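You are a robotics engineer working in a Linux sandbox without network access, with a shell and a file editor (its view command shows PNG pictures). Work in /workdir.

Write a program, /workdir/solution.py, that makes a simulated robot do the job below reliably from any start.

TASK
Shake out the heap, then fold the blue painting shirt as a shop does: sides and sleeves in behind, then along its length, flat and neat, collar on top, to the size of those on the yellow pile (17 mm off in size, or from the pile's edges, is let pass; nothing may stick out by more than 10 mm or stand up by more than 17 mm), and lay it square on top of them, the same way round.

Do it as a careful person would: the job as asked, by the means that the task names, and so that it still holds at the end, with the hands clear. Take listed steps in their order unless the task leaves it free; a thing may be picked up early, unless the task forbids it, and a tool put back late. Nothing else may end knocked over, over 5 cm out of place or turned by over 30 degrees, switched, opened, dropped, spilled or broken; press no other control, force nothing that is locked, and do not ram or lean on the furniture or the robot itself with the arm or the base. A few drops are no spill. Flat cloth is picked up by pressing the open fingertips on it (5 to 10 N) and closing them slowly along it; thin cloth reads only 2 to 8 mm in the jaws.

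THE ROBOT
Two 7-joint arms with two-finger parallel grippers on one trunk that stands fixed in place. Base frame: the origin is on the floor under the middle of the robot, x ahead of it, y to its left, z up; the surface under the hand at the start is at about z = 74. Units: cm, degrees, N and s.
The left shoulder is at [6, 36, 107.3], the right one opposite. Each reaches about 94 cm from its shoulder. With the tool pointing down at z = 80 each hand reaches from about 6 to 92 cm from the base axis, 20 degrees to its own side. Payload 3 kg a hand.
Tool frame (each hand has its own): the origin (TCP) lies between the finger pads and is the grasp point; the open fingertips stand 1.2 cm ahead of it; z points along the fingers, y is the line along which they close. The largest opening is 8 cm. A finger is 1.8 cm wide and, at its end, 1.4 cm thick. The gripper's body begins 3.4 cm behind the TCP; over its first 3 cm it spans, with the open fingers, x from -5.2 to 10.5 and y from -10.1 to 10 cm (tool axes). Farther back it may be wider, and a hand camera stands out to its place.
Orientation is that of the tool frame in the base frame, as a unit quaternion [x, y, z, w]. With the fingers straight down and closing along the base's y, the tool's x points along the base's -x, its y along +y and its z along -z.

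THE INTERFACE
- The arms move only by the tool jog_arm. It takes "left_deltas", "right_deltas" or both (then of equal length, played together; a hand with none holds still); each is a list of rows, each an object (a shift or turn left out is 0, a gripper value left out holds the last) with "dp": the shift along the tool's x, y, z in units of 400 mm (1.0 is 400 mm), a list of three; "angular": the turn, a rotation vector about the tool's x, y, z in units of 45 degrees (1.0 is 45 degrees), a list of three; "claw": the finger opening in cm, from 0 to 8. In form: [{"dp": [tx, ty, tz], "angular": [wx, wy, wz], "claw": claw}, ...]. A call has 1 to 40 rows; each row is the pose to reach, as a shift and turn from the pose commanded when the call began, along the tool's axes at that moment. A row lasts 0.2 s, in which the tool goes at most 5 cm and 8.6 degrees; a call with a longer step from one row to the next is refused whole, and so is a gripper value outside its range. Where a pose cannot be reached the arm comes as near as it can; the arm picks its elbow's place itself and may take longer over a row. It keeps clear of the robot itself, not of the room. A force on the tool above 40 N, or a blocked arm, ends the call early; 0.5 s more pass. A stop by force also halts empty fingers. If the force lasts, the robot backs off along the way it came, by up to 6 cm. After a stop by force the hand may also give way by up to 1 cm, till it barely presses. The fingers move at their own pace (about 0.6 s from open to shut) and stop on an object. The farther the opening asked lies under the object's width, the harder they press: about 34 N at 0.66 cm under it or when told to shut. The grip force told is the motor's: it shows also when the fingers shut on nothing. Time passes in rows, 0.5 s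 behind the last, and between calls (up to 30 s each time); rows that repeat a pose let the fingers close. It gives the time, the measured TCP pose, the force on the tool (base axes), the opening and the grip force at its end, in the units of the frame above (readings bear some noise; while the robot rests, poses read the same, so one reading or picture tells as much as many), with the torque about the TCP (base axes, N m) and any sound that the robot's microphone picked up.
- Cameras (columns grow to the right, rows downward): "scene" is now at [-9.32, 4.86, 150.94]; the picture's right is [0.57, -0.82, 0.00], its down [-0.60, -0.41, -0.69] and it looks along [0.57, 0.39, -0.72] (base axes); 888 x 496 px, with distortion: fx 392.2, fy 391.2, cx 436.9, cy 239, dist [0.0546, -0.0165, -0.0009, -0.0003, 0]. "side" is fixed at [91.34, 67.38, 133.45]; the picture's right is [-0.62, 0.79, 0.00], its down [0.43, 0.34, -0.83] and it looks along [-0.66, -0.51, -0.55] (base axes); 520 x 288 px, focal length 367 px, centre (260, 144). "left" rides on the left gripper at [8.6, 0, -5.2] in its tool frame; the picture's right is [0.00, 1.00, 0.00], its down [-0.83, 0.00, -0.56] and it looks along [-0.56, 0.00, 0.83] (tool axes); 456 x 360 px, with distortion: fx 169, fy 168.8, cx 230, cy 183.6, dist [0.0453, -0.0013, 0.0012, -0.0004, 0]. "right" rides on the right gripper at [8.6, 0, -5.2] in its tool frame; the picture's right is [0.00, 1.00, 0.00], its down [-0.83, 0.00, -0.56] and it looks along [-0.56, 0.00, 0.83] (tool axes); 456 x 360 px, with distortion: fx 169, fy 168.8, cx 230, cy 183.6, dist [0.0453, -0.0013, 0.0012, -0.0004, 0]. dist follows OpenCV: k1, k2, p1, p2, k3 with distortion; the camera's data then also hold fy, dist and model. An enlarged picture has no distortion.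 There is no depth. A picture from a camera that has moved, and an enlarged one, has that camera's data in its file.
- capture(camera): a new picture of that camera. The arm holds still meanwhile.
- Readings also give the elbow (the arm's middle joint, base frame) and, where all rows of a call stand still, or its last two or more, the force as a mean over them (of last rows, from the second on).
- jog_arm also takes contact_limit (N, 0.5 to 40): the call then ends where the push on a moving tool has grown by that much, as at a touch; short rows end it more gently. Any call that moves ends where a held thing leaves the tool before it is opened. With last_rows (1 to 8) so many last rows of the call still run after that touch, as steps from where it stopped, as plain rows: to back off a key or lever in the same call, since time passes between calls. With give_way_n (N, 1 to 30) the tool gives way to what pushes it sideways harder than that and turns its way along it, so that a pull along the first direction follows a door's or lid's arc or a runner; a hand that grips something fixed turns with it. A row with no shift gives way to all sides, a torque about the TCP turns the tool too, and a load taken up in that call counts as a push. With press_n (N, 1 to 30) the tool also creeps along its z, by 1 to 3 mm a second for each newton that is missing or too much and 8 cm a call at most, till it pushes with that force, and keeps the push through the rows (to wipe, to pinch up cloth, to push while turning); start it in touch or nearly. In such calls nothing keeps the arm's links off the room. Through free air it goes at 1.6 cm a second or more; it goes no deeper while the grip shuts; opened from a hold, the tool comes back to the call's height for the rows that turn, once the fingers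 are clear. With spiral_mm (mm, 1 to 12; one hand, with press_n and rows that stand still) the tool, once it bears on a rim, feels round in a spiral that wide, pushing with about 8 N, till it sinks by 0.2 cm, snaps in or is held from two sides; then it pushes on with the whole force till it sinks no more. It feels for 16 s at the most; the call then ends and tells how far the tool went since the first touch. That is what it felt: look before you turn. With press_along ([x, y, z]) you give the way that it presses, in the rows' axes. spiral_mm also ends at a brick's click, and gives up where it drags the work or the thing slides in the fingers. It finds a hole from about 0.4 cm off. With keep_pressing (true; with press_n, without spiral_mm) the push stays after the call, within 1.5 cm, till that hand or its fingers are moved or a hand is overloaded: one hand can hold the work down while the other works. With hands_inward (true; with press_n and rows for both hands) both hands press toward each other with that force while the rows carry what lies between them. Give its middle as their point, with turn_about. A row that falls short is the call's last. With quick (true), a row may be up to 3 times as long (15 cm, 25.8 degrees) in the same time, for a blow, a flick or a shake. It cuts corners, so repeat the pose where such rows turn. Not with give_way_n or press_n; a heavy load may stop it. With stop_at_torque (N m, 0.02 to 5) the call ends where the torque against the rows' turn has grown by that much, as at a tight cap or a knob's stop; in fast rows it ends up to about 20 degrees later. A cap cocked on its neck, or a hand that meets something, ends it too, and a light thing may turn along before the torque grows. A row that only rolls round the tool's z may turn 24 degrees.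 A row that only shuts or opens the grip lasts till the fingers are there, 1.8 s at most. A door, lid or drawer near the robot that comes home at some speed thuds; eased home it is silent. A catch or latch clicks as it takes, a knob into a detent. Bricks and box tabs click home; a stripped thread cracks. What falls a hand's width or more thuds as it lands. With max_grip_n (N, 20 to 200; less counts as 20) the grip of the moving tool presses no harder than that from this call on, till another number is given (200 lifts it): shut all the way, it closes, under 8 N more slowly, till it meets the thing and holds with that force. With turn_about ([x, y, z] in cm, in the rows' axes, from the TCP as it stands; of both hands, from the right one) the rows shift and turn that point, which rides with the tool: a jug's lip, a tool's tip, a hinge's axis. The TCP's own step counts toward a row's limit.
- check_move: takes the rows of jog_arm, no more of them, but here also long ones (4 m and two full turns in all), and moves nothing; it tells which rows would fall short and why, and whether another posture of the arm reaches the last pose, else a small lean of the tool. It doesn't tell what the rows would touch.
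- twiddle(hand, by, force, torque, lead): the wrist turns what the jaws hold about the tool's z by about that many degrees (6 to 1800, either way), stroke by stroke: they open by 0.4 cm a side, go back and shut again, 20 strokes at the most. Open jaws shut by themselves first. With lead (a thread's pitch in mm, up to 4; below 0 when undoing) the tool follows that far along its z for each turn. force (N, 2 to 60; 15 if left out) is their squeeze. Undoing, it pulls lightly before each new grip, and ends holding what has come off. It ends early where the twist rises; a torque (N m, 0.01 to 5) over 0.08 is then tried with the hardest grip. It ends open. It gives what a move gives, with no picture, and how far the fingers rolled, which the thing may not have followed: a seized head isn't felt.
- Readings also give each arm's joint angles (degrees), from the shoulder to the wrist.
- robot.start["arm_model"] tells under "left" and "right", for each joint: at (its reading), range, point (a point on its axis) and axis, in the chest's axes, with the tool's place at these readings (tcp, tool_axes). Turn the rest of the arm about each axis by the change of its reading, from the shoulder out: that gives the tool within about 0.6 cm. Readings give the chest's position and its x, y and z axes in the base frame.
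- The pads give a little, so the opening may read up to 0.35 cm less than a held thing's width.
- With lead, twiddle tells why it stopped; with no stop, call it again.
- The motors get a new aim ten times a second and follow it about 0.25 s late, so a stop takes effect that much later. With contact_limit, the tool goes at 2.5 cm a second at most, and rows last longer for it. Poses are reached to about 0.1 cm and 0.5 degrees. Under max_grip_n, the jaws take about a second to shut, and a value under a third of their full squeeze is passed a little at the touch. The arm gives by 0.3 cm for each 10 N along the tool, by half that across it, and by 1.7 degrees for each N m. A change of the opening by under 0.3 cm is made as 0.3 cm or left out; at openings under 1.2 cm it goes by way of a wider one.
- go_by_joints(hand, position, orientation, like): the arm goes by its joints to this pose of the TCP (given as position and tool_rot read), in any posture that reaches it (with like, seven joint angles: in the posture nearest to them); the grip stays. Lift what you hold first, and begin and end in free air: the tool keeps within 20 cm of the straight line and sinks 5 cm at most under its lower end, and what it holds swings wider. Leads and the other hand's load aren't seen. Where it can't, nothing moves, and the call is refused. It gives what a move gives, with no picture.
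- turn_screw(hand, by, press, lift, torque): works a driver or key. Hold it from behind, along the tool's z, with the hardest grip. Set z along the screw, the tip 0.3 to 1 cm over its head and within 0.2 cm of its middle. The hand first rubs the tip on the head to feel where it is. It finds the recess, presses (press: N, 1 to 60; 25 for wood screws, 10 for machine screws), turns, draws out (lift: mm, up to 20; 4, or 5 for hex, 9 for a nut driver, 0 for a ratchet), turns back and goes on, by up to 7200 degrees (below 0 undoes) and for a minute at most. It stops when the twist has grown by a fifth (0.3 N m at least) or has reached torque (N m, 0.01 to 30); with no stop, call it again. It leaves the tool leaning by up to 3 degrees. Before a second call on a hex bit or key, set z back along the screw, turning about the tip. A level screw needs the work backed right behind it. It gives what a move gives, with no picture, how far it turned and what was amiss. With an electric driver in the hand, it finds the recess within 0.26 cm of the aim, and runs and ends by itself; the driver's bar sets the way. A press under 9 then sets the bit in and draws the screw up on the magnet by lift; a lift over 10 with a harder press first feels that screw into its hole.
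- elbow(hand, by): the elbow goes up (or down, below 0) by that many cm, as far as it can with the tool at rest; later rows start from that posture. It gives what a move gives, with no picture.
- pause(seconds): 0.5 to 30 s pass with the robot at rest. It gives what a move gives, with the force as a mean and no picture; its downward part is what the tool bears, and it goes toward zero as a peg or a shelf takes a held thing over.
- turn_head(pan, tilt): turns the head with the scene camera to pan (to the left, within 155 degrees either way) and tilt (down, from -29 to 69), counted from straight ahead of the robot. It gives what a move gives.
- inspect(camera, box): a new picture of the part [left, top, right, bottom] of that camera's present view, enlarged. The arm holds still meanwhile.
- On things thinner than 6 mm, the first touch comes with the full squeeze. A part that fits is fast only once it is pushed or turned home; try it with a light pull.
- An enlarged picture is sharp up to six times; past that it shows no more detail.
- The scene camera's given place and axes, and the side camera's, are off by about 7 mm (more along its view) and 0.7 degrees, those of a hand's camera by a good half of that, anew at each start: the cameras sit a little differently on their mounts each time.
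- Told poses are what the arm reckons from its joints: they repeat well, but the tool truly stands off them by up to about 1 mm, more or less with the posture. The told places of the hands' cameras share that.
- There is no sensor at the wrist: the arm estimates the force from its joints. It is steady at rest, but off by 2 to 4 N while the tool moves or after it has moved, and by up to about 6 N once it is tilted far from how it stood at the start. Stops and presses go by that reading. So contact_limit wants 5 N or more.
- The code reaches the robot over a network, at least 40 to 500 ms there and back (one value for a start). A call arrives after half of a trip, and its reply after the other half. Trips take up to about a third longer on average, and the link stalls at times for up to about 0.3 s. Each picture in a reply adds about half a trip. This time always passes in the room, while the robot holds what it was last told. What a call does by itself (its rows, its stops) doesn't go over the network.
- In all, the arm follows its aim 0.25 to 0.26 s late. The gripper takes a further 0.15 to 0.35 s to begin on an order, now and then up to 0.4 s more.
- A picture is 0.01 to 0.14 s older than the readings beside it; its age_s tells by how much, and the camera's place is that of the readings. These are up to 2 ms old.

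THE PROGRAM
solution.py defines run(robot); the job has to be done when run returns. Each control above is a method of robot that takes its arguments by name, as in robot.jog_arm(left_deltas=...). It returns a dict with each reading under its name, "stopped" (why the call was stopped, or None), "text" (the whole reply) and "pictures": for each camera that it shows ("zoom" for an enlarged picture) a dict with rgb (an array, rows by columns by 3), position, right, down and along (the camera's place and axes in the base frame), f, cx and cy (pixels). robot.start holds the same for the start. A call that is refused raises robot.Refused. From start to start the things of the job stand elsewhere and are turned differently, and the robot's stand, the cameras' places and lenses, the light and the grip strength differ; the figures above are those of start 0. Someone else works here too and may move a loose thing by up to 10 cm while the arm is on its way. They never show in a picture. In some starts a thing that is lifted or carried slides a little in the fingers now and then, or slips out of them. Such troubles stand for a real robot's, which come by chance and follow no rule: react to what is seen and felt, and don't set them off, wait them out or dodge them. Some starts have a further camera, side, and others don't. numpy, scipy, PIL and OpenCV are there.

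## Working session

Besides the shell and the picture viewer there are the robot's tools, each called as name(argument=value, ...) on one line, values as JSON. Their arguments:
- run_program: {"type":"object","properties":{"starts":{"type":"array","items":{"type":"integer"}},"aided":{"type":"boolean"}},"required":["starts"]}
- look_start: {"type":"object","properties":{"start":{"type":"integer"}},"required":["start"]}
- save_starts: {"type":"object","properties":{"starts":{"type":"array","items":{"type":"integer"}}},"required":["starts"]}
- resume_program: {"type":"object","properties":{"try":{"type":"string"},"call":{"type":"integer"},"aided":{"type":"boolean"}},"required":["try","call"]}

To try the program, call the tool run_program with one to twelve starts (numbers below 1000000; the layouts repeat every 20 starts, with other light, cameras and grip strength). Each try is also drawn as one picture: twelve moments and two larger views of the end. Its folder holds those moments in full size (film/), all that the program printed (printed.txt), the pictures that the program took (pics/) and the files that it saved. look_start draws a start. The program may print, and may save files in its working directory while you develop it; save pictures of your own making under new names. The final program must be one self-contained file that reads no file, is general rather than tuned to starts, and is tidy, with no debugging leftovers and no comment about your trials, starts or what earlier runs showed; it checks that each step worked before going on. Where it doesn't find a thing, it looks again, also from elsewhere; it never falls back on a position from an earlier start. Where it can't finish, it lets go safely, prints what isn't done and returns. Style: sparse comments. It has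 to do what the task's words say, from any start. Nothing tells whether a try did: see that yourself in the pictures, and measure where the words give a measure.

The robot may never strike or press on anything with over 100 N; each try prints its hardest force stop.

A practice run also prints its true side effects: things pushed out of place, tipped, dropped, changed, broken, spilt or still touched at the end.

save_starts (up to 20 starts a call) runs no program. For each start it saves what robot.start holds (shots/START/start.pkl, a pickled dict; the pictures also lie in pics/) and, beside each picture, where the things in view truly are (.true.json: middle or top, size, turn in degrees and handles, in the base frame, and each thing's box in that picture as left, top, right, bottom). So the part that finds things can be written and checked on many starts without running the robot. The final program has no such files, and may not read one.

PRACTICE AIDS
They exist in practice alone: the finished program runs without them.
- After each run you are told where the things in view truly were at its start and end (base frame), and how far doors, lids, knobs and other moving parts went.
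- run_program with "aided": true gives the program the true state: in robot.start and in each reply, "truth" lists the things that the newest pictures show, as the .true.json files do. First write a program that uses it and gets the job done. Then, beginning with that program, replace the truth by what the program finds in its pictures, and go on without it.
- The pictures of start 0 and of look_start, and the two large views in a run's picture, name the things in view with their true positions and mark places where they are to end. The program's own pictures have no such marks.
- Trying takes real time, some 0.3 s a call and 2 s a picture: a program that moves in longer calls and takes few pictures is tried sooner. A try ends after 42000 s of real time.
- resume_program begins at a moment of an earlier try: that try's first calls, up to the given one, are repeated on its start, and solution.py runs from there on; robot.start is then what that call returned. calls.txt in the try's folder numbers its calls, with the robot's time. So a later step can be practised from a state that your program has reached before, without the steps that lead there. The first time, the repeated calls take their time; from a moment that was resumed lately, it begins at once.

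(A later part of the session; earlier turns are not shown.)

View /workdir/dev/m_scene.jpg

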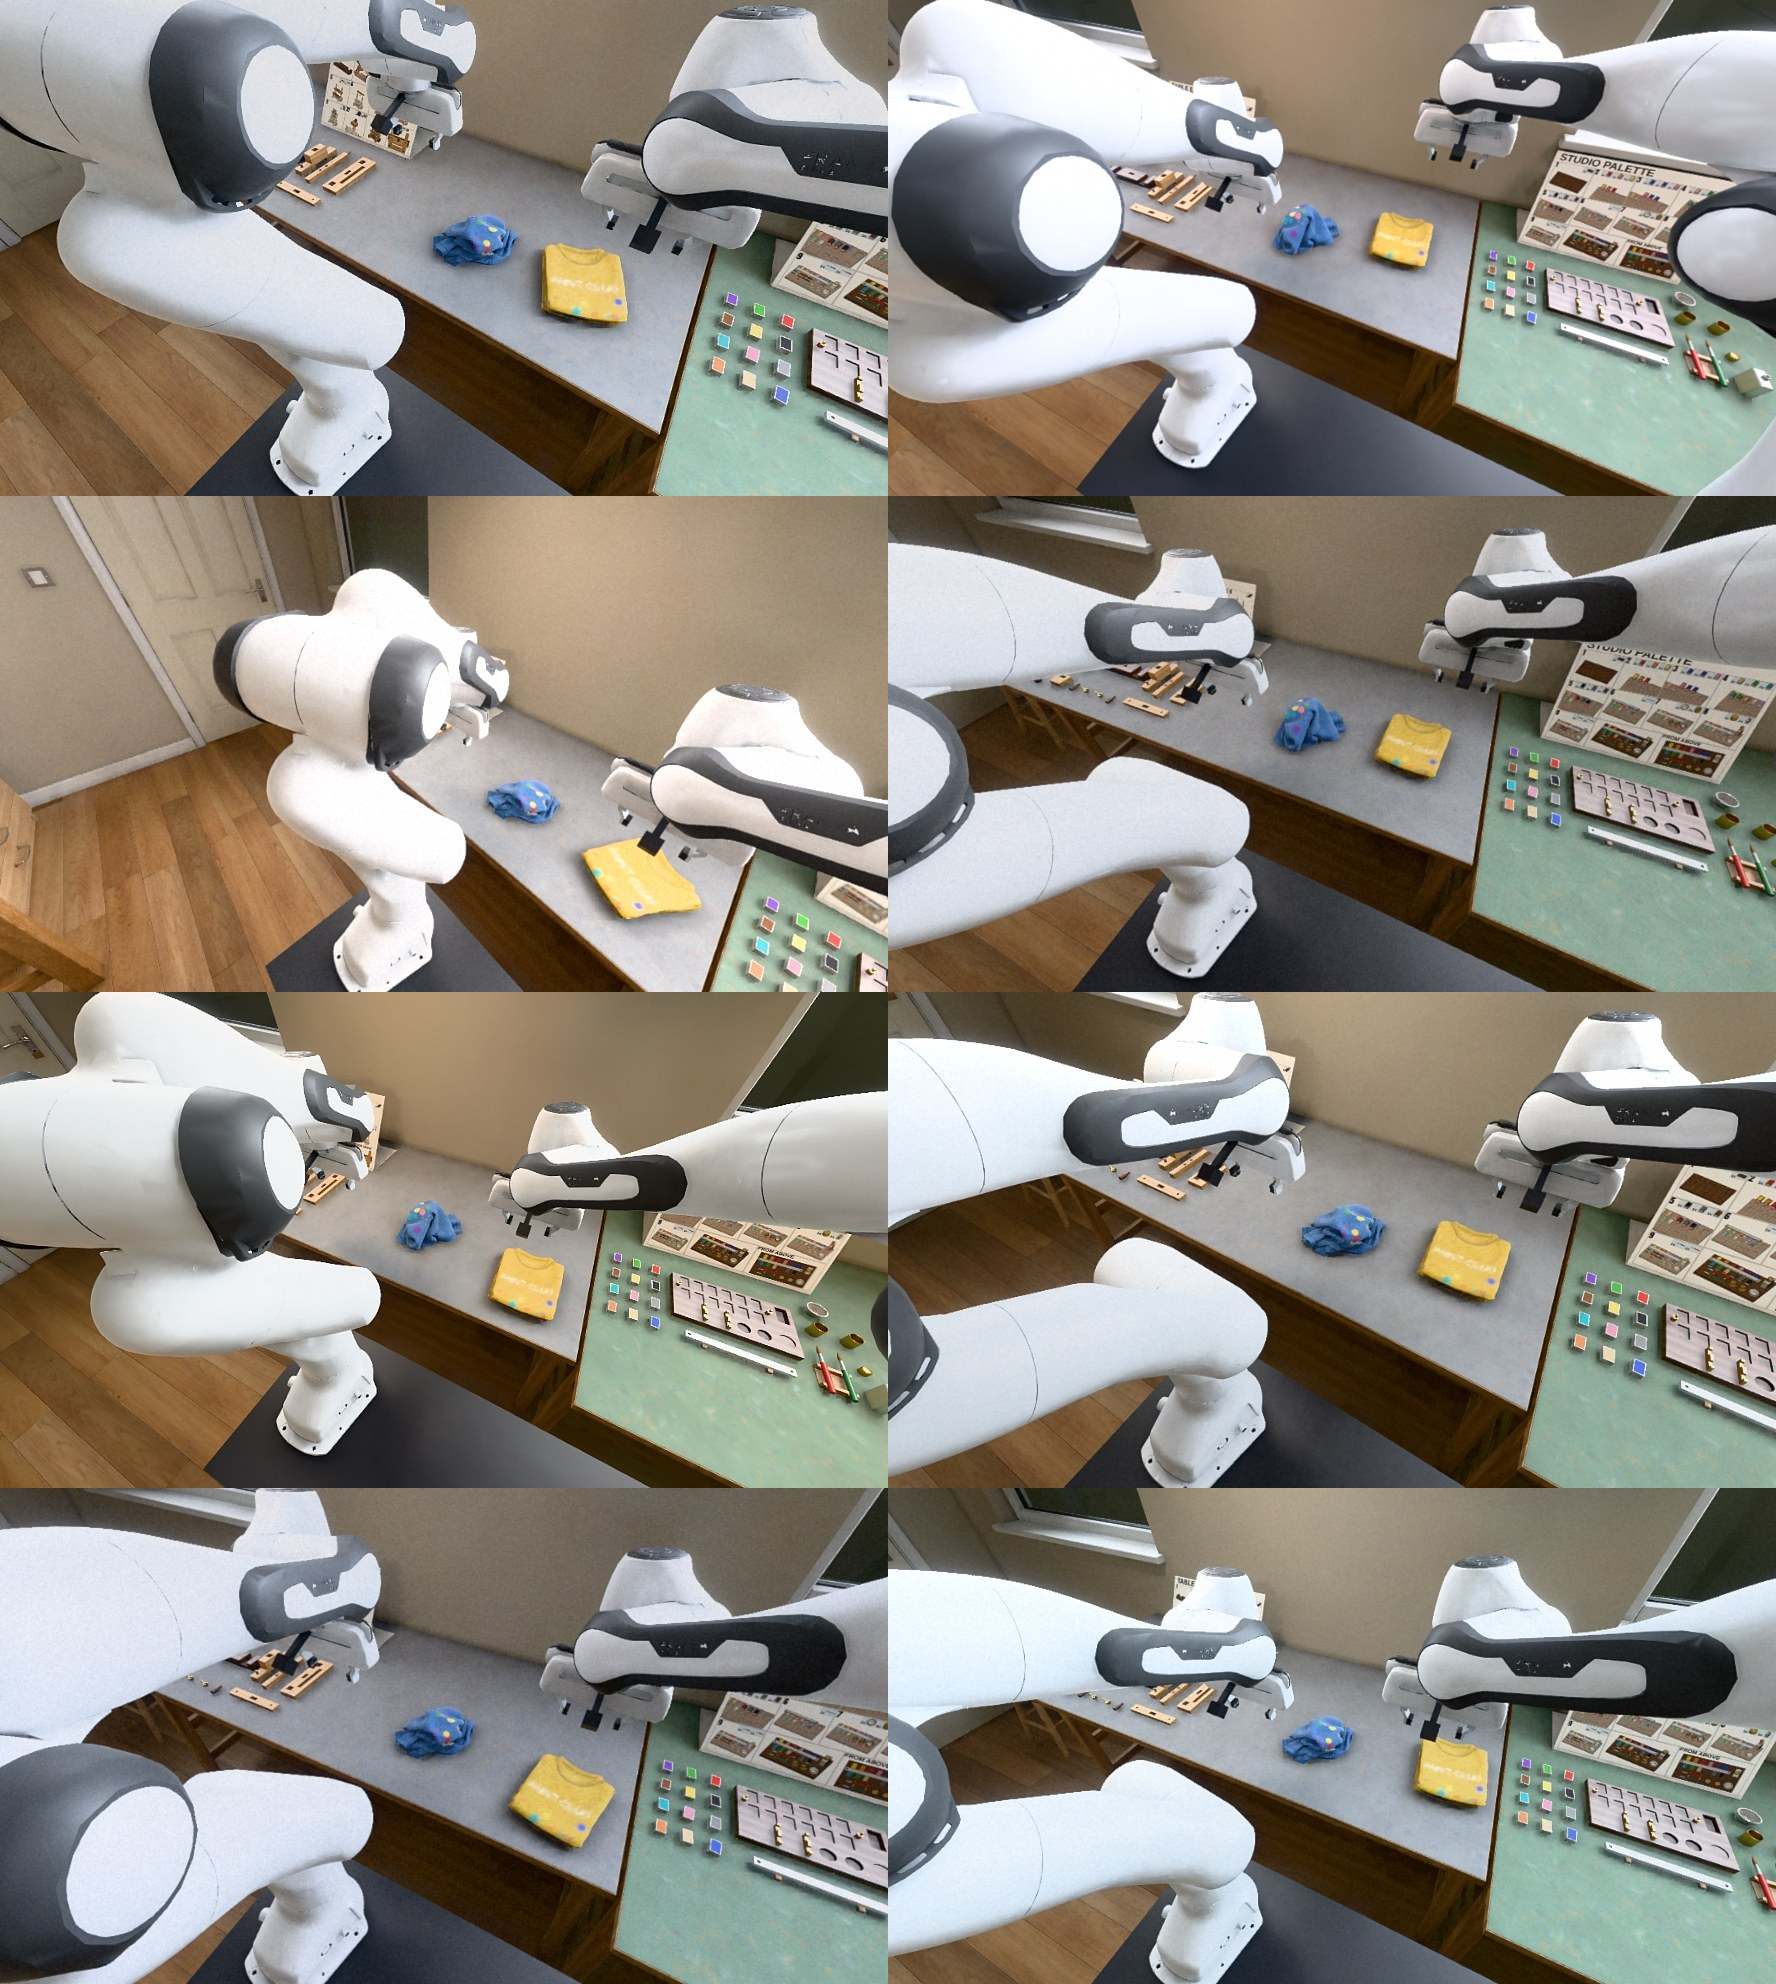

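View /workdir/dev/m_right.jpg

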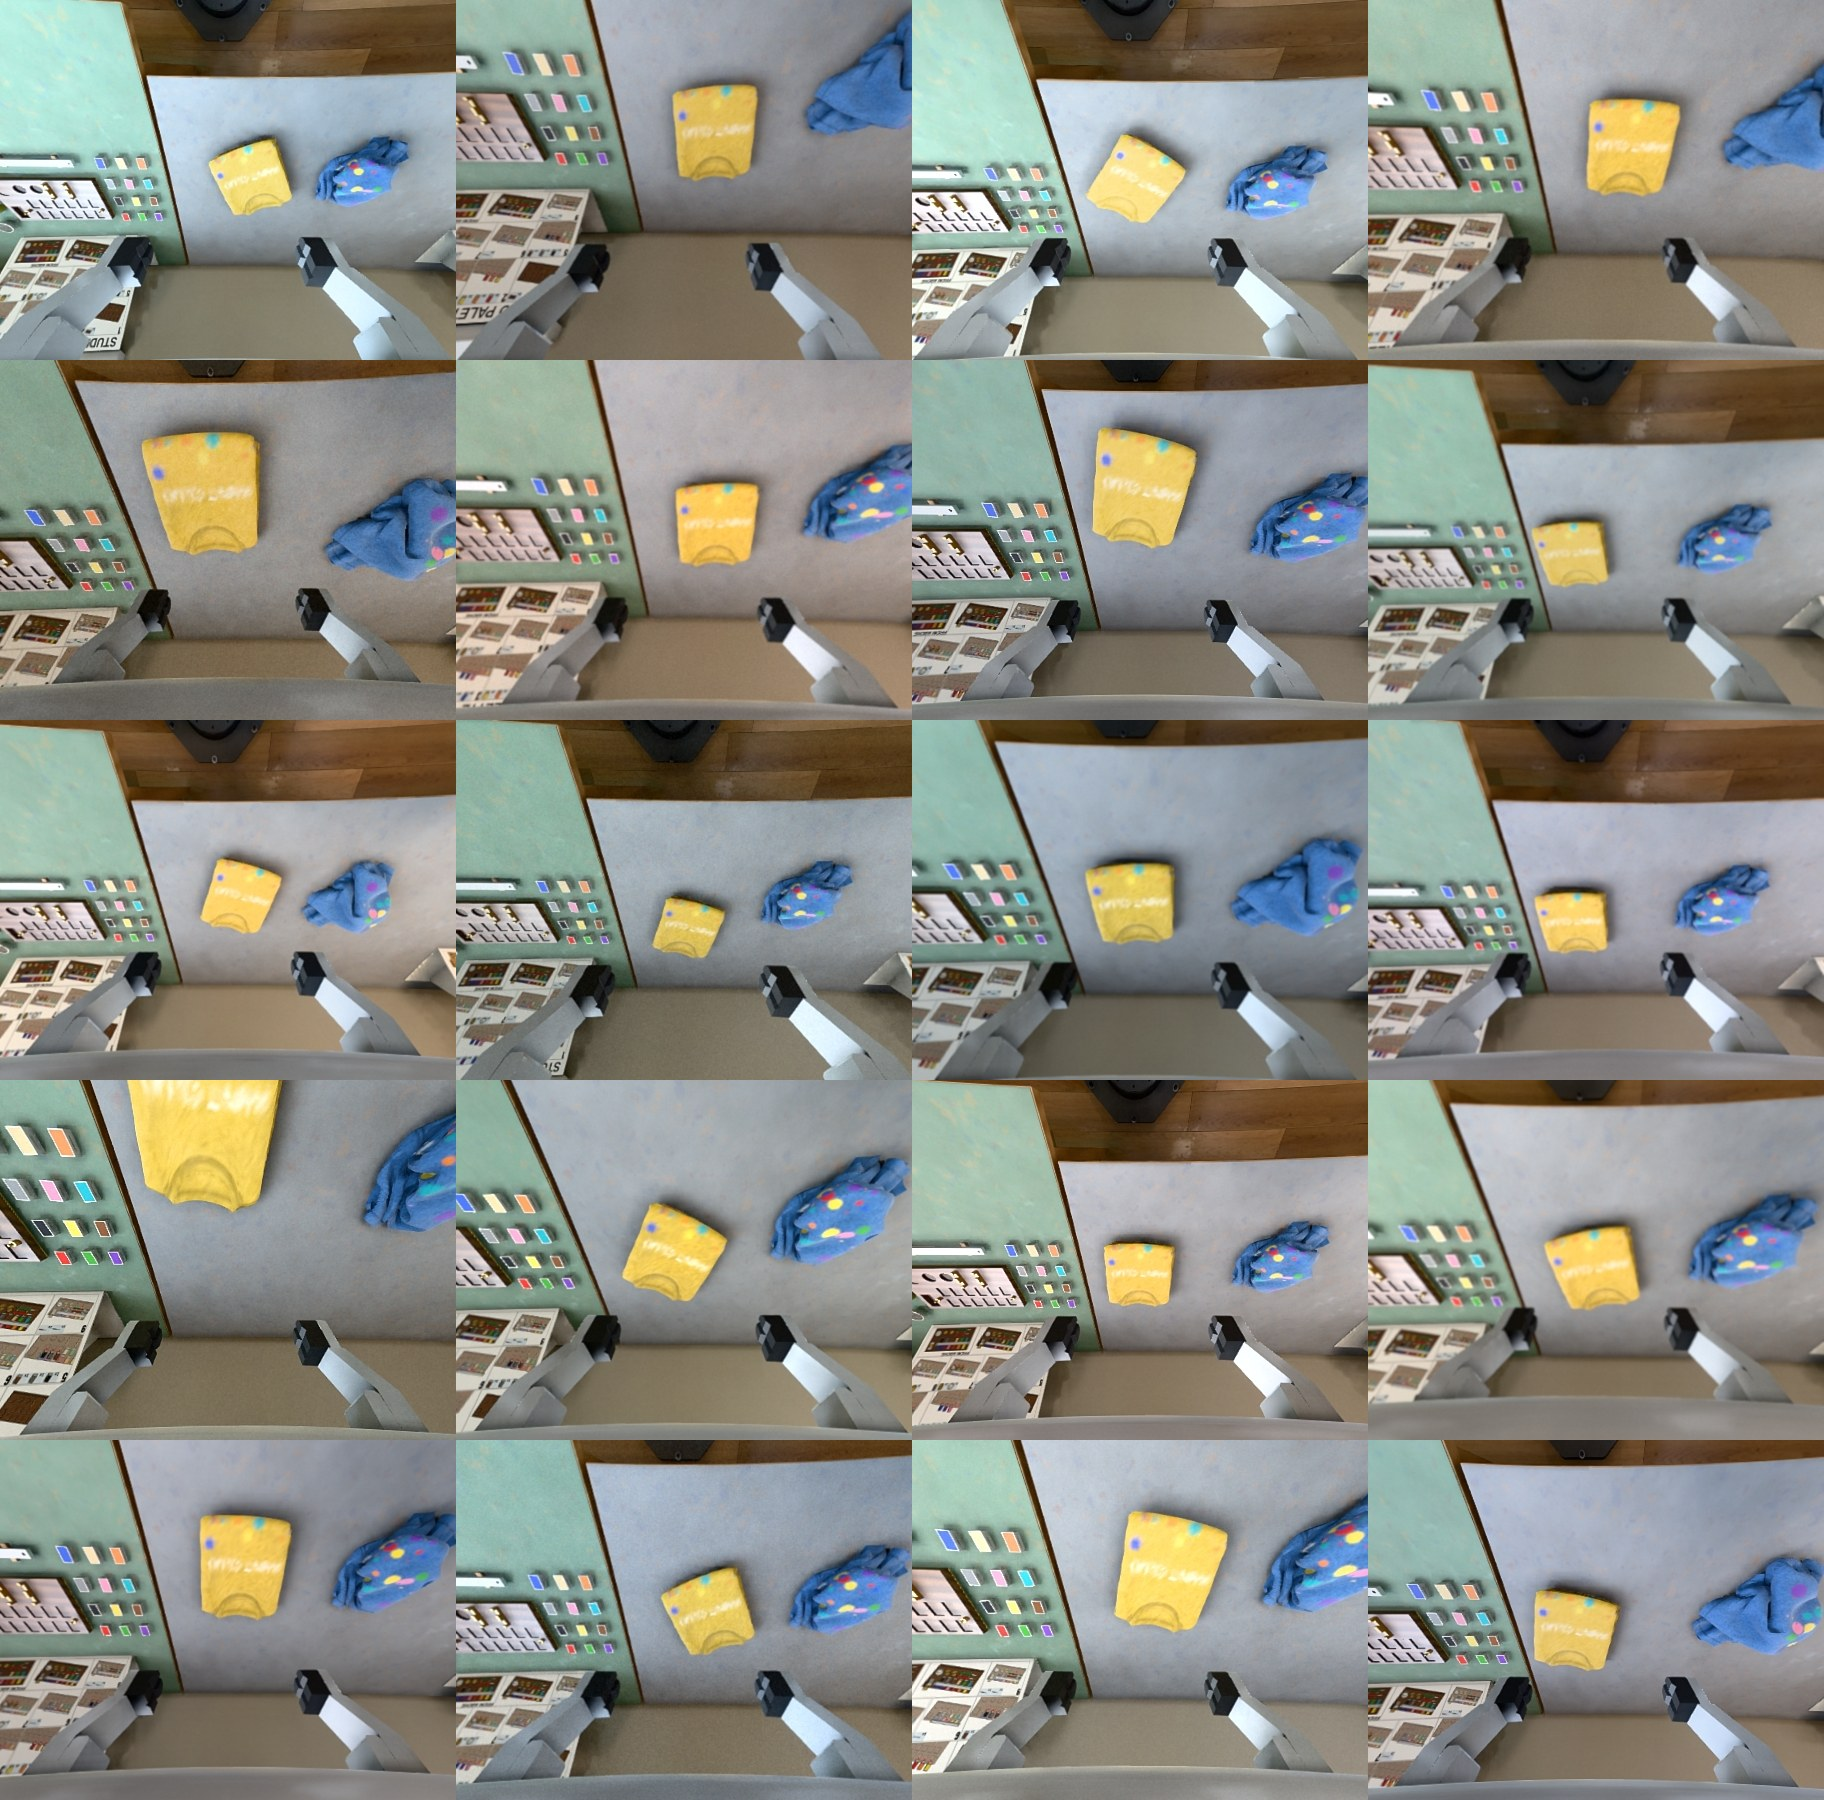

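```bash
cd /workdir; cat > dev/lib0.py <<'EOF'
import time, pickle, os
import numpy as np
import cv2
from scipy.spatial.transform import Rotation as Rot, Slerp

DOWN = Rot.from_quat([0, 1, 0, 0])
def ori(yaw=0., tilt=0., tilt_dir=0.):
    """fingers down, turned by yaw about the vertical, then leaned by tilt so that they point toward tilt_dir"""
    a = np.radians(tilt_dir)
    axis = np.array([np.sin(a), -np.cos(a), 0])
    return Rot.from_rotvec(axis*np.radians(tilt)) * Rot.from_euler('z', yaw, degrees=True) * DOWN

class Bot:
    def __init__(s, robot):
        s.r = robot; s.st = robot.start; s.n = 0; s.t0 = time.time()
    def pos(s, h): return np.array(s.st[h+'_position'], float)
    def rot(s, h): return Rot.from_quat(s.st[h+'_tool_rot'])
    def note(s, res, tag):
        if 'left_position' in res: s.st = res
        print(f"[{tag}] t={res.get('time_s')} real={time.time()-s.t0:.0f} stop={res.get('stopped')}", *[f"{h[0]}:{np.round(s.pos(h),1)} F{s.st[h+'_contact_force']} w{s.st[h+'_grip_width']}" for h in ('left','right')], flush=True)
        return res
    def rows(s, h, poses):
        p0, r0 = s.pos(h), s.rot(h)
        out = []
        for p, r, c in poses:
            row = {'dp': (r0.inv().apply(np.array(p)-p0)/40).tolist(), 'angular': ((r0.inv()*r).as_rotvec()/np.radians(45)).tolist()}
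            if c is not None: row['claw'] = float(c)
            out.append(row)
        return out
    def play(s, paths, tag='play', **kw):
        n = max(len(v) for v in paths.values())
        paths = {h: v+[v[-1]]*(n-len(v)) for h, v in paths.items()}
        for i in range(0, n, 40):
            res = s.note(s.r.jog_arm(**{h+'_deltas': s.rows(h, v[i:i+40]) for h, v in paths.items()}, **kw), tag)
            if res['stopped']: break
        return res
    def line(s, h, way, step=4.5, turn=8., n=None):
        p0, r0 = s.pos(h), s.rot(h)
        out = []
        for w in way:
            p, r, c = (list(w)+[None, None])[:3]
            p = p0 if p is None else np.array(p, float); r = r0 if r is None else r
            k = n or max(1, int(np.ceil(max(np.linalg.norm(p-p0)/step, np.degrees((r0.inv()*r).magnitude())/turn))))
            sl = Slerp([0, 1], Rot.concatenate([r0, r]))
            out += [(p0+(p-p0)*t, sl(t), c) for t in np.arange(1, k+1)/k]
            p0, r0 = p, r
        return out
    def go(s, left=None, right=None, step=4.5, tag='go', **kw):
        return s.play({h: s.line(h, w, step) for h, w in (('left', left), ('right', right)) if w}, tag, **kw)
    def snap(s, cam, tag, box=None):
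        res = s.r.capture(camera=cam) if box is None else s.r.inspect(camera=cam, box=box)
        pic = res['pictures'][cam if box is None else 'zoom']
        pickle.dump(dict(pic=pic, truth=res.get('truth'), st={k: v for k, v in s.st.items() if k not in ('pictures','arm_model')}), open(f'{tag}.pkl', 'wb'))
        for t in res.get('truth') or []:
            if isinstance(t, dict) and 'blue painting' in t['name']: print('   truth', t)
        return pic
EOF
cat > dev/e1.py <<'EOF'
def run(robot):
    b = Bot(robot)
    res = b.go(left=[((50,40,118), ori(0,34,180))], right=[((35,-25,110),ori(0))])
    print(res['text']); print(list(res), list(res['pictures']))
    b.snap('left','top1')
    b.snap('left','top1z',[150,120,302,240])
    b.note(robot.turn_head(pan=28,tilt=42),'head')
    b.snap('scene','sc1')
    b.go(left=[((50,60,105),ori(0)),((50,60,78),ori(0))])
    res=b.go(left=[((50,60,73),ori(0))],step=0.5,contact_limit=6)
    print(res['text'])
    b.go(left=[((50,60,92),ori(0)),((57,40,92),ori(0)),((57,40,80),ori(0))])
    b.snap('left','pre')
    b.go(left=[(None,None,0)]*4)
    b.snap('left','grip')
    b.go(left=[((57,40,110),ori(0)),((48,30,130),ori(0))])
    b.snap('scene','hang')
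    b.snap('scene','hangz',[300,50,700,400])
    b.snap('right','hangr')
    b.snap('side','hangs')
    b.go(left=[((48,30,130),ori(90))])
    b.snap('scene','hang2')
    print(robot.check_move(right_deltas=b.rows('right',[((55,30,76),ori(0),None),((55,37,76),ori(55,45,55),None)]))['text'])
EOF
cat dev/lib0.py dev/e1.py > solution.py
```

```text
(no output)
```

run_program(starts=[0], aided=true)

```text
start 0: the program ran to its end; ended at 29 s after 19 calls; force stops 1, the hardest at 40 N; side effects: class shirt is still touched; picture: runs/002_start0/film.png
truly, at the start (base frame, cm): blue painting shirt middle [56.6, 37.7, 77.0], its own corners (two of the hem, then the upper outer ends) [[63.7, 38.5, 74.2], [58.2, 37.9, 74.1], [53.0, 47.9, 74.1], [62.6, 30.2, 74.1]], the middle of its top edge [48.0, 40.4, 74.4], 20% lying open; folded yellow painting shirt middle [59.2, 10.1, 77.1], turned -67.0 degrees; folded yellow painting shirt middle [60.0, 10.8, 75.0], turned -70.0 degrees; orange paint pan middle [54.0, -19.5, 74.7], turned -89.0 degrees
truly, at the end (base frame, cm): blue painting shirt middle [48.7, 30.3, 118.1], its own corners (two of the hem, then the upper outer ends) [[43.3, 35.7, 117.2], [48.1, 33.0, 121.3], [48.9, 19.9, 106.8], [49.0, 38.3, 105.0]], the middle of its top edge [47.4, 29.2, 104.4], 12% lying open; beige paint pan middle [54.0, -24.7, 74.7], turned -87.0 degrees; blue paint pan middle [54.0, -29.9, 74.7], turned -94.0 degrees; orange paint pan middle [54.0, -19.5, 74.7], turned -89.0 degrees; pink paint pan middle [60.5, -24.7, 74.7], turned -93.0 degrees; grey paint pan middle [60.5, -29.9, 74.7], turned -91.0 degrees; teal paint pan middle [60.5, -19.5, 74.7], turned -86.0 degrees
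[go] t=19.8 real=196 stop=None l:[57. 40. 80.] F[-0.9, -1.8, 0.6] w0.88 r:[ 35. -25. 110.] F[0.1, -0.2, -0.4] w8.0
   truth {'name': 'blue painting shirt', 'centre': [56.7, 37.9, 76.7], 'corners': [[46.8, 38.8, 74.1], [58.0, 28.9, 74.9], [67.5, 37.5, 75.1], [52.7, 49.1, 74.7]], 'top_z': 83.2, 'own_corners': [[63.7, 38.5, 74.2], [58.1, 38.1, 74.1], [53.0, 47.9, 74.1], [62.6, 30.2, 74.1]], 'lies_open': 0.2, 'neck': [47.8, 40.5, 74.4]}
[go] t=23.4 real=281 stop=None l:[ 47.8  30.  130. ] F[-1.0, -0.6, -1.1] w0.88 r:[ 35. -25. 110.] F[1.0, 0.7, -0.2] w8.0
   truth {'name': 'blue painting shirt', 'centre': [48.2, 29.4, 118.4], 'corners': [[37.4, 29.0, 107.9], [52.1, 22.2, 106.7], [57.2, 31.9, 114.0], [45.0, 34.5, 106.5]], 'top_z': 133.2, 'own_corners': [[54.2, 34.5, 117.6], [50.8, 29.8, 121.5], [38.6, 29.1, 107.0], [56.2, 29.0, 105.3]], 'lies_open': 0.11, 'neck': [47.2, 31.0, 104.8]}
   truth {'name': 'blue painting shirt', 'centre': [48.0, 29.1, 118.4], 'corners': [[35.6, 28.6, 108.6], [36.4, 27.4, 108.5], [57.7, 29.2, 106.3], [54.3, 35.9, 120.4]], 'top_z': 133.2, 'own_corners': [[54.3, 34.4, 117.6], [50.8, 29.8, 121.4], [36.8, 28.6, 107.6], [56.5, 28.5, 105.3]], 'lies_open': 0.13, 'neck': [46.3, 30.0, 104.7]}
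   truth {'name': 'blue painting shirt', 'centre': [48.3, 29.4, 118.4], 'corners': [[37.2, 28.8, 108.0], [52.3, 22.3, 106.7], [57.3, 32.0, 114.0], [43.3, 33.9, 109.6]], 'top_z': 133.2, 'own_corners': [[54.3, 34.5, 117.6], [50.8, 29.9, 121.4], [38.5, 29.0, 107.0], [56.3, 29.1, 105.3]], 'lies_open': 0.12, 'neck': [47.3, 30.8, 104.7]}
   truth {'name': 'blue painting shirt', 'centre': [48.0, 29.0, 118.4], 'corners': [[36.1, 28.4, 109.3], [36.7, 27.1, 108.5], [57.0, 28.3, 105.5], [54.2, 35.9, 120.3]], 'top_z': 133.2, 'own_corners': [[54.3, 34.3, 117.5], [50.8, 29.8, 121.4], [37.1, 28.2, 107.5], [56.3, 28.5, 105.2]], 'lies_open': 0.13, 'neck': [46.3, 29.7, 104.7]}
[go] t=28.0 real=401 stop=None l:[ 48.   30.1 130. ] F[-1.0, -1.2, -0.7] w0.86 r:[ 35. -25. 110.] F[0.0, 0.3, -0.4] w8.0
   truth {'name': 'blue painting shirt', 'centre': [48.8, 30.4, 118.2], 'corners': [[44.5, 25.4, 109.2], [49.6, 19.3, 107.7], [56.3, 34.2, 106.7], [46.3, 39.2, 113.6]], 'top_z': 133.1, 'own_corners': [[43.7, 36.1, 117.3], [48.2, 33.0, 121.3], [49.5, 20.6, 106.8], [49.6, 38.1, 105.0]], 'lies_open': 0.11, 'neck': [47.3, 29.4, 104.4]}
right hand would fall short: row 1, 2 (row 1: the arm is stretched; short by 2.5 cm and 0.0 degrees; another posture of the arm reaches the last pose)
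```

```bash
cd /workdir; ls -R runs | head -80; cat runs/002_start0/calls.txt; cut -c1-400 runs/002_start0/printed.txt | head -70
```

```text
runs:
002_start0

runs/002_start0:
calls.txt
film
film.png
grip.pkl
hang.pkl
hang2.pkl
hangr.pkl
hangs.pkl
hangz.pkl
pics
pre.pkl
printed.txt
sc1.pkl
solution.py
top1.pkl
top1z.pkl

runs/002_start0/film:
00_0s.png
01_4s.png
02_4s.png
03_10s.png
04_10s.png
05_20s.png
06_20s.png
07_24s.png
08_24s.png
09_28s.png
10_28s.png
11_29s.png

runs/002_start0/pics:
000_left.json
000_left.png
000_right.json
000_right.png
000_scene.json
000_scene.png
000_side.json
000_side.png
002_left.json
002_left.png
003_zoom.json
003_zoom.png
005_scene.json
005_scene.png
010_left.json
010_left.png
013_left.json
013_left.png
015_scene.json
015_scene.png
016_zoom.json
016_zoom.png
017_right.json
017_right.png
018_side.json
018_side.png
020_scene.json
020_scene.png
1 2.1 s jog_arm
2 2.4 s capture
3 2.7 s inspect
4 4.0 s turn_head
5 4.3 s capture
6 7.6 s jog_arm
7 9.8 s jog_arm
8 13.0 s jog_arm
9 13.4 s capture
10 19.8 s jog_arm
11 20.0 s capture
12 23.4 s jog_arm
13 23.6 s capture
14 24.0 s inspect
15 24.4 s capture
16 24.8 s capture
17 28.0 s jog_arm
18 28.2 s capture
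19 28.5 s check_move
[go] t=2.1 real=4 stop=None l:[ 50.  40. 118.] F[1.0, -0.9, 0.1] w8.0 r:[ 35. -25. 110.] F[-0.5, 1.7, -1.1] w8.0
time_s: 2.1
left_position: [49.98, 40.0, 117.98]
left_tool_rot: [0.0, 0.957, -0.001, -0.292]
left_contact_force: [1.0, -0.9, 0.1]
left_ft_torque: [-0.04, 0.13, 0.03]
left_grip_width: 8.0
left_finger_force: 0.1
left_joint angles: [-9.5, 1.5, 5.6, 98.6, -2.4, 113.8, -4.2]
left_elbow: [15.09, 36.71, 138.69]
right_position: [34.99, -24.95, 109.96]
right_tool_rot: [-0.001, 1.0, 0.003, 0.0]
right_contact_force: [-0.5, 1.7, -1.1]
right_ft_torque: [-0.33, -0.07, -0.27]
right_grip_width: 8.0
right_finger_force: 0.0
right_joint angles: [30.8, -46.2, -8.7, 154.5, -6.3, 71.4, 26.7]
right_elbow: [-8.11, -45.9, 135.11]
left joints allow a turn about the tool's z of: [200.0, -120.0]
right joints allow a turn about the tool's z of: [160.0, -290.0]
chest position: [0.02, 0.02, 107.32]
chest axes: [[1.0, -0.0001, -0.0002], [0.0001, 1.0, -0.0002], [0.0002, 0.0002, 1.0]]
head pan, tilt: [34.4, 46.3]
['stopped', 'text', 'time_s', 'left_position', 'left_tool_rot', 'left_contact_force', 'left_ft_torque', 'left_grip_width', 'left_finger_force', 'left_joint angles', 'left_elbow', 'right_position', 'right_tool_rot', 'right_contact_force', 'right_ft_torque', 'right_grip_width', 'right_finger_force', 'right_joint angles', 'right_elbow', "left joints allow a turn about the tool's z of", "right joints 
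   truth {'name': 'blue painting shirt', 'centre': [56.6, 37.7, 77.0], 'corners': [[47.1, 39.5, 74.3], [58.0, 28.9, 74.9], [67.4, 37.6, 75.1], [52.6, 49.1, 74.8]], 'top_z': 83.8, 'own_corners': [[63.7, 38.5, 74.2], [58.2, 37.9, 74.1], [53.0, 47.9, 74.1], [62.6, 30.2, 74.1]], 'lies_open': 0.2, 'neck': [48.0, 40.4, 74.4]}
   truth {'name': 'blue painting shirt', 'centre': [56.6, 37.7, 77.0], 'corners': [[47.1, 39.5, 74.3], [58.0, 28.9, 74.9], [67.4, 37.6, 75.1], [52.6, 49.1, 74.8]], 'top_z': 83.8, 'own_corners': [[63.7, 38.5, 74.2], [58.2, 37.9, 74.1], [53.0, 47.9, 74.1], [62.6, 30.2, 74.1]], 'lies_open': 0.2, 'neck': [48.0, 40.4, 74.4]}
[head] t=4.0 real=9 stop=None l:[ 50.  40. 118.] F[0.6, -1.1, 0.7] w8.0 r:[ 35. -25. 110.] F[-1.1, 0.6, -0.2] w8.0
   truth {'name': 'blue painting shirt', 'centre': [56.6, 37.7, 77.0], 'corners': [[47.1, 39.5, 74.3], [58.0, 28.9, 74.9], [67.4, 37.6, 75.1], [52.6, 49.1, 74.8]], 'top_z': 83.8, 'own_corners': [[63.7, 38.5, 74.2], [58.2, 37.9, 74.1], [53.0, 47.9, 74.1], [62.6, 30.2, 74.1]], 'lies_open': 0.2, 'neck': [48.0, 40.4, 74.4]}
[go] t=7.6 real=17 stop=None l:[50.1 60.  78.2] F[0.0, -2.2, 1.6] w8.0 r:[ 35. -25. 110.] F[-0.3, -0.2, -0.1] w8.0
[go] t=9.8 real=21 stop=stopped in row 8 (left hand): the force on the tool passed its limit at 40 N (the readings are from after the stop); the commanded pose is now the measured one l:[50.  60.  75.2] F[-1.3, -0.9, 0.7] w8.0 r:[ 35. -25. 110.] F[-0.6, -0.8, -1.5] w8.0
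time_s: 9.8
left_position: [49.95, 59.97, 75.25]
left_tool_rot: [0.001, 1.0, 0.002, -0.001]
left_contact_force: [-1.3, -0.9, 0.7]
left_ft_torque: [0.19, -0.06, -0.01]
left_grip_width: 8.0
left_finger_force: 0.1
left_joint angles: [-22.6, 29.9, -4.7, 134.3, 7.7, 16.0, -34.2]
left_elbow: [26.91, 45.39, 130.6]
right_position: [35.0, -24.96, 109.97]
right_tool_rot: [-0.001, 1.0, 0.0, 0.0]
right_contact_force: [-0.6, -0.8, -1.5]
right_ft_torque: [0.08, -0.01, -0.2]
right_grip_width: 8.0
right_finger_force: 0.1
right_joint angles: [30.8, -46.0, -8.5, 154.3, -6.5, 71.5, 26.9]
right_elbow: [-8.01, -45.8, 135.09]
left joints allow a turn about the tool's z of: [220.0, -190.0]
chest position: [0.0, -0.0, 107.32]
chest axes: [[1.0, 0.0, 0.0], [0.0, 1.0, 0.0], [0.0, 0.0, 1.0]]
head pan, tilt: [28.1, 41.9]
stops so far: 1, the hardest at 40 N
stopped in row 8 (left hand): the force on the tool passed its limit at 40 N (the readings are from after the stop); the commanded pose is now the measured one
[go] t=13.0 real=36 stop=None l:[57.  40.  80.1] F[-1.4, -2.3, 0.9] w8.0 r:[ 35. -25. 110.] F[-0.8, -0.2, -0.4] w8.0
   truth {'name': 'blue painting shirt', 'centre': [56.7, 37.7, 76.7], 'corners': [[47.0, 39.5, 74.3], [58.0, 28.9, 74.9], [67.5, 37.5, 75.1], [52.6, 49.1, 74.8]], 'top_z': 82.9, 'own_corners': [[63.7, 38.5, 74.2], [58.2, 37.9, 74.1], [53.0, 47.9, 74.1], [62.6, 30.2, 74.1]], 'lies_open': 0.2, 'neck': [48.0, 40.4, 74.4]}
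[go] t=19.8 real=196 stop=None l:[57. 40. 80.] F[-0.9, -1.8, 0.6] w0.88 r:[ 35. -25. 110.] F[0.1, -0.2, -0.4] w8.0
   truth {'name': 'blue painting shirt', 'centre': [56.7, 37.9, 76.7], 'corners': [[46.8, 38.8, 74.1], [58.0, 28.9, 74.9], [67.5, 37.5, 75.1], [52.7, 49.1, 74.7]], 'top_z': 83.2, 'own_corners': [[63.7, 38.5, 74.2], [58.1, 38.1, 74.1], [53.0, 47.9, 74.1], [62.6, 30.2, 74.1]], 'lies_open': 0.2, 'neck': [47.8, 40.5, 74.4]}
[go] t=23.4 real=281 stop=None l:[ 47.8  30.  130. ] F[-1.0, -0.6, -1.1] w0.88 r:[ 35. -25. 110.] F[1.0, 0.7, -0.2] w8.0
   truth {'name': 'blue painting shirt', 'centre': [48.2, 29.4, 118.4], 'corners': [[37.4, 29.0, 107.9], [52.1, 22.2, 106.7], [57.2, 31.9, 114.0], [45.0, 34.5, 106.5]], 'top_z': 133.2, 'own_corners': [[54.2, 34.5, 117.6], [50.8, 29.8, 121.5], [38.6, 29.1, 107.0], [56.2, 29.0, 105.3]], 'lies_open': 0.11, 'neck': [47.2, 31.0, 104.8]}
   truth {'name': 'blue painting shirt', 'centre': [48.0, 29.1, 118.4], 'corners': [[35.6, 28.6, 108.6], [36.4, 27.4, 108.5], [57.7, 29.2, 106.3], [54.3, 35.9, 120.4]], 'top_z': 133.2, 'own_corners': [[54.3, 34.4, 117.6], [50.8, 29.8, 121.4], [36.8, 28.6, 107.6], [56.5, 28.5, 105.3]], 'lies_open': 0.13, 'neck': [46.3, 30.0, 104.7]}
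   truth {'name': 'blue painting shirt', 'centre': [48.3, 29.4, 118.4], 'corners': [[37.2, 28.8, 108.0], [52.3, 22.3, 106.7], [57.3, 32.0, 114.0], [43.3, 33.9, 109.6]], 'top_z': 133.2, 'own_corners': [[54.3, 34.5, 117.6], [50.8, 29.9, 121.4], [38.5, 29.0, 107.0], [56.3, 29.1, 105.3]], 'lies_open': 0.12, 'neck': [47.3, 30.8, 104.7]}
   truth {'name': 'blue painting shirt', 'centre': [48.0, 29.0, 118.4], 'corners': [[36.1, 28.4, 109.3], [36.7, 27.1, 108.5], [57.0, 28.3, 105.5], [54.2, 35.9, 120.3]], 'top_z': 133.2, 'own_corners': [[54.3, 34.3, 117.5], [50.8, 29.8, 121.4], [37.1, 28.2, 107.5], [56.3, 28.5, 105.2]], 'lies_open': 0.13, 'neck': [46.3, 29.7, 104.7]}
[go] t=28.0 real=401 stop=None l:[ 48.   30.1 130. ] F[-1.0, -1.2, -0.7] w0.86 r:[ 35. -25. 110.] F[0.0, 0.3, -0.4] w8.0
   truth {'name': 'blue painting shirt', 'centre': [48.8, 30.4, 118.2], 'corners': [[44.5, 25.4, 109.2], [49.6, 19.3, 107.7], [56.3, 34.2, 106.7], [46.3, 39.2, 113.6]], 'top_z': 133.1, 'own_corners': [[43.7, 36.1, 117.3], [48.2, 33.0, 121.3], [49.5, 20.6, 106.8], [49.6, 38.1, 105.0]], 'lies_open': 0.11, 'neck': [47.3, 29.4, 104.4]}
right hand would fall short: row 1, 2 (row 1: the arm is stretched; short by 2.5 cm and 0.0 degrees; another posture of the arm reaches the last pose)
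```

View /workdir/runs/002_start0/film.png

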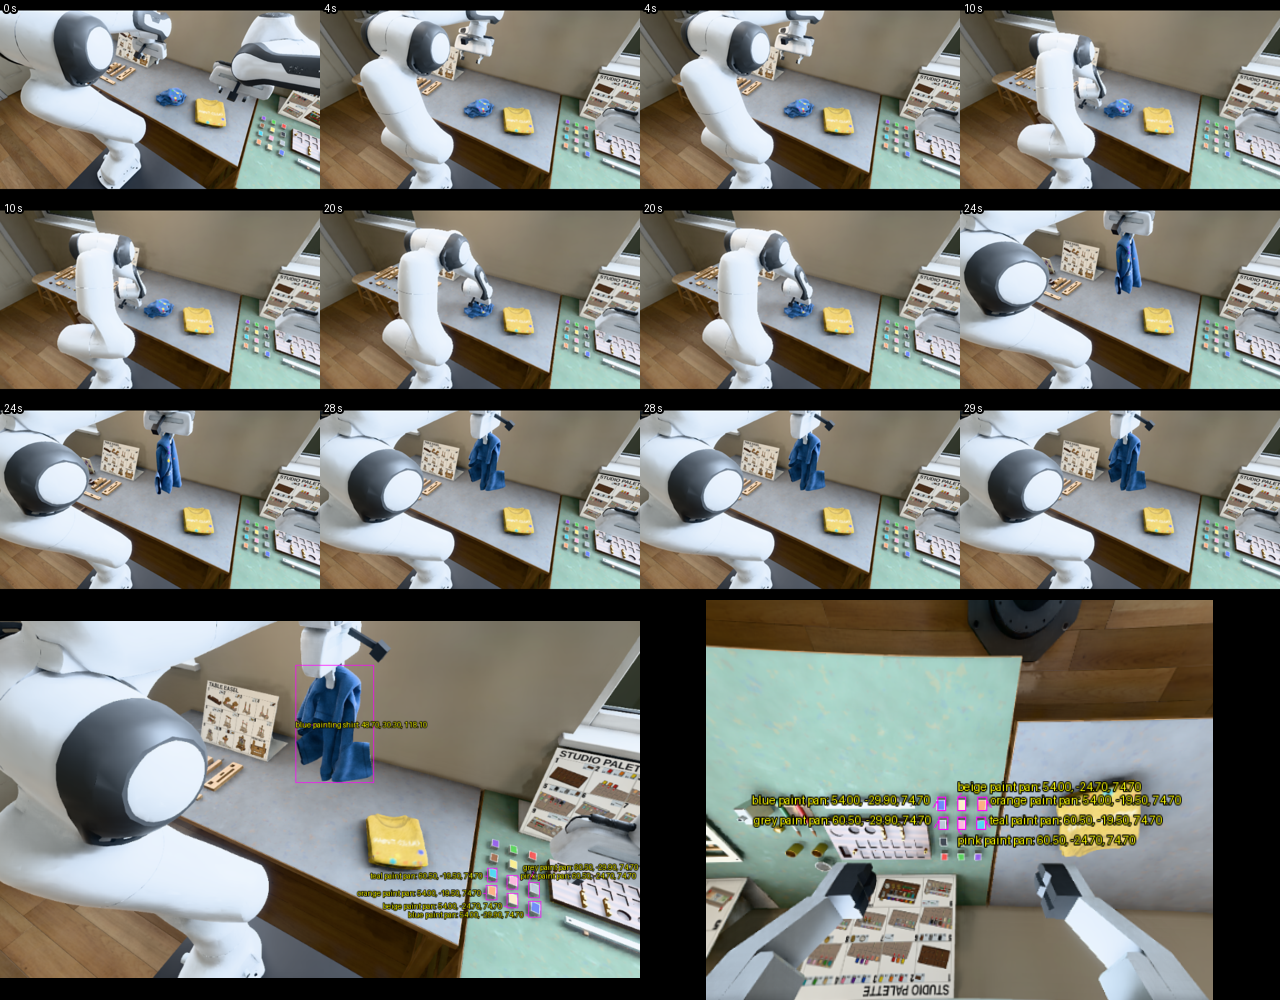

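```bash
cd /workdir/runs/002_start0/pics; cat 003_zoom.json; echo; cat 016_zoom.json; python3 -c "
from PIL import Image
ims=[Image.open(f) for f in ['003_zoom.png','016_zoom.png','002_left.png','010_left.png','013_left.png','018_side.png']]
print([i.size for i in ims])
M=Image.new('RGB',(1900,1200))
M.paste(ims[0],(0,0));M.paste(ims[1],(950,0))
for k in range(4): M.paste(ims[2+k],(k*460,820))
M.save('/workdir/dev/v.jpg',quality=90)"
```

```text
{"position": [45.73, 40.04, 126.98], "right": [-0.0001, 1.0, -0.0019], "down": [1.0, 0.0001, 0.0044], "along": [0.0044, -0.0019, -1.0], "f": 508.5, "cx": 239.4, "cy": 190.7, "age_s": 0.019}
{"position": [-8.49, 4.23, 151.6], "right": [0.4708, -0.8822, 0.0], "down": [-0.5897, -0.3147, -0.7438], "along": [0.6562, 0.3502, -0.6684], "f": 563.5, "cx": 356.3, "cy": 268.3, "age_s": 0.044}[(456, 360), (888, 498), (456, 360), (456, 360), (456, 360), (520, 288)]
```

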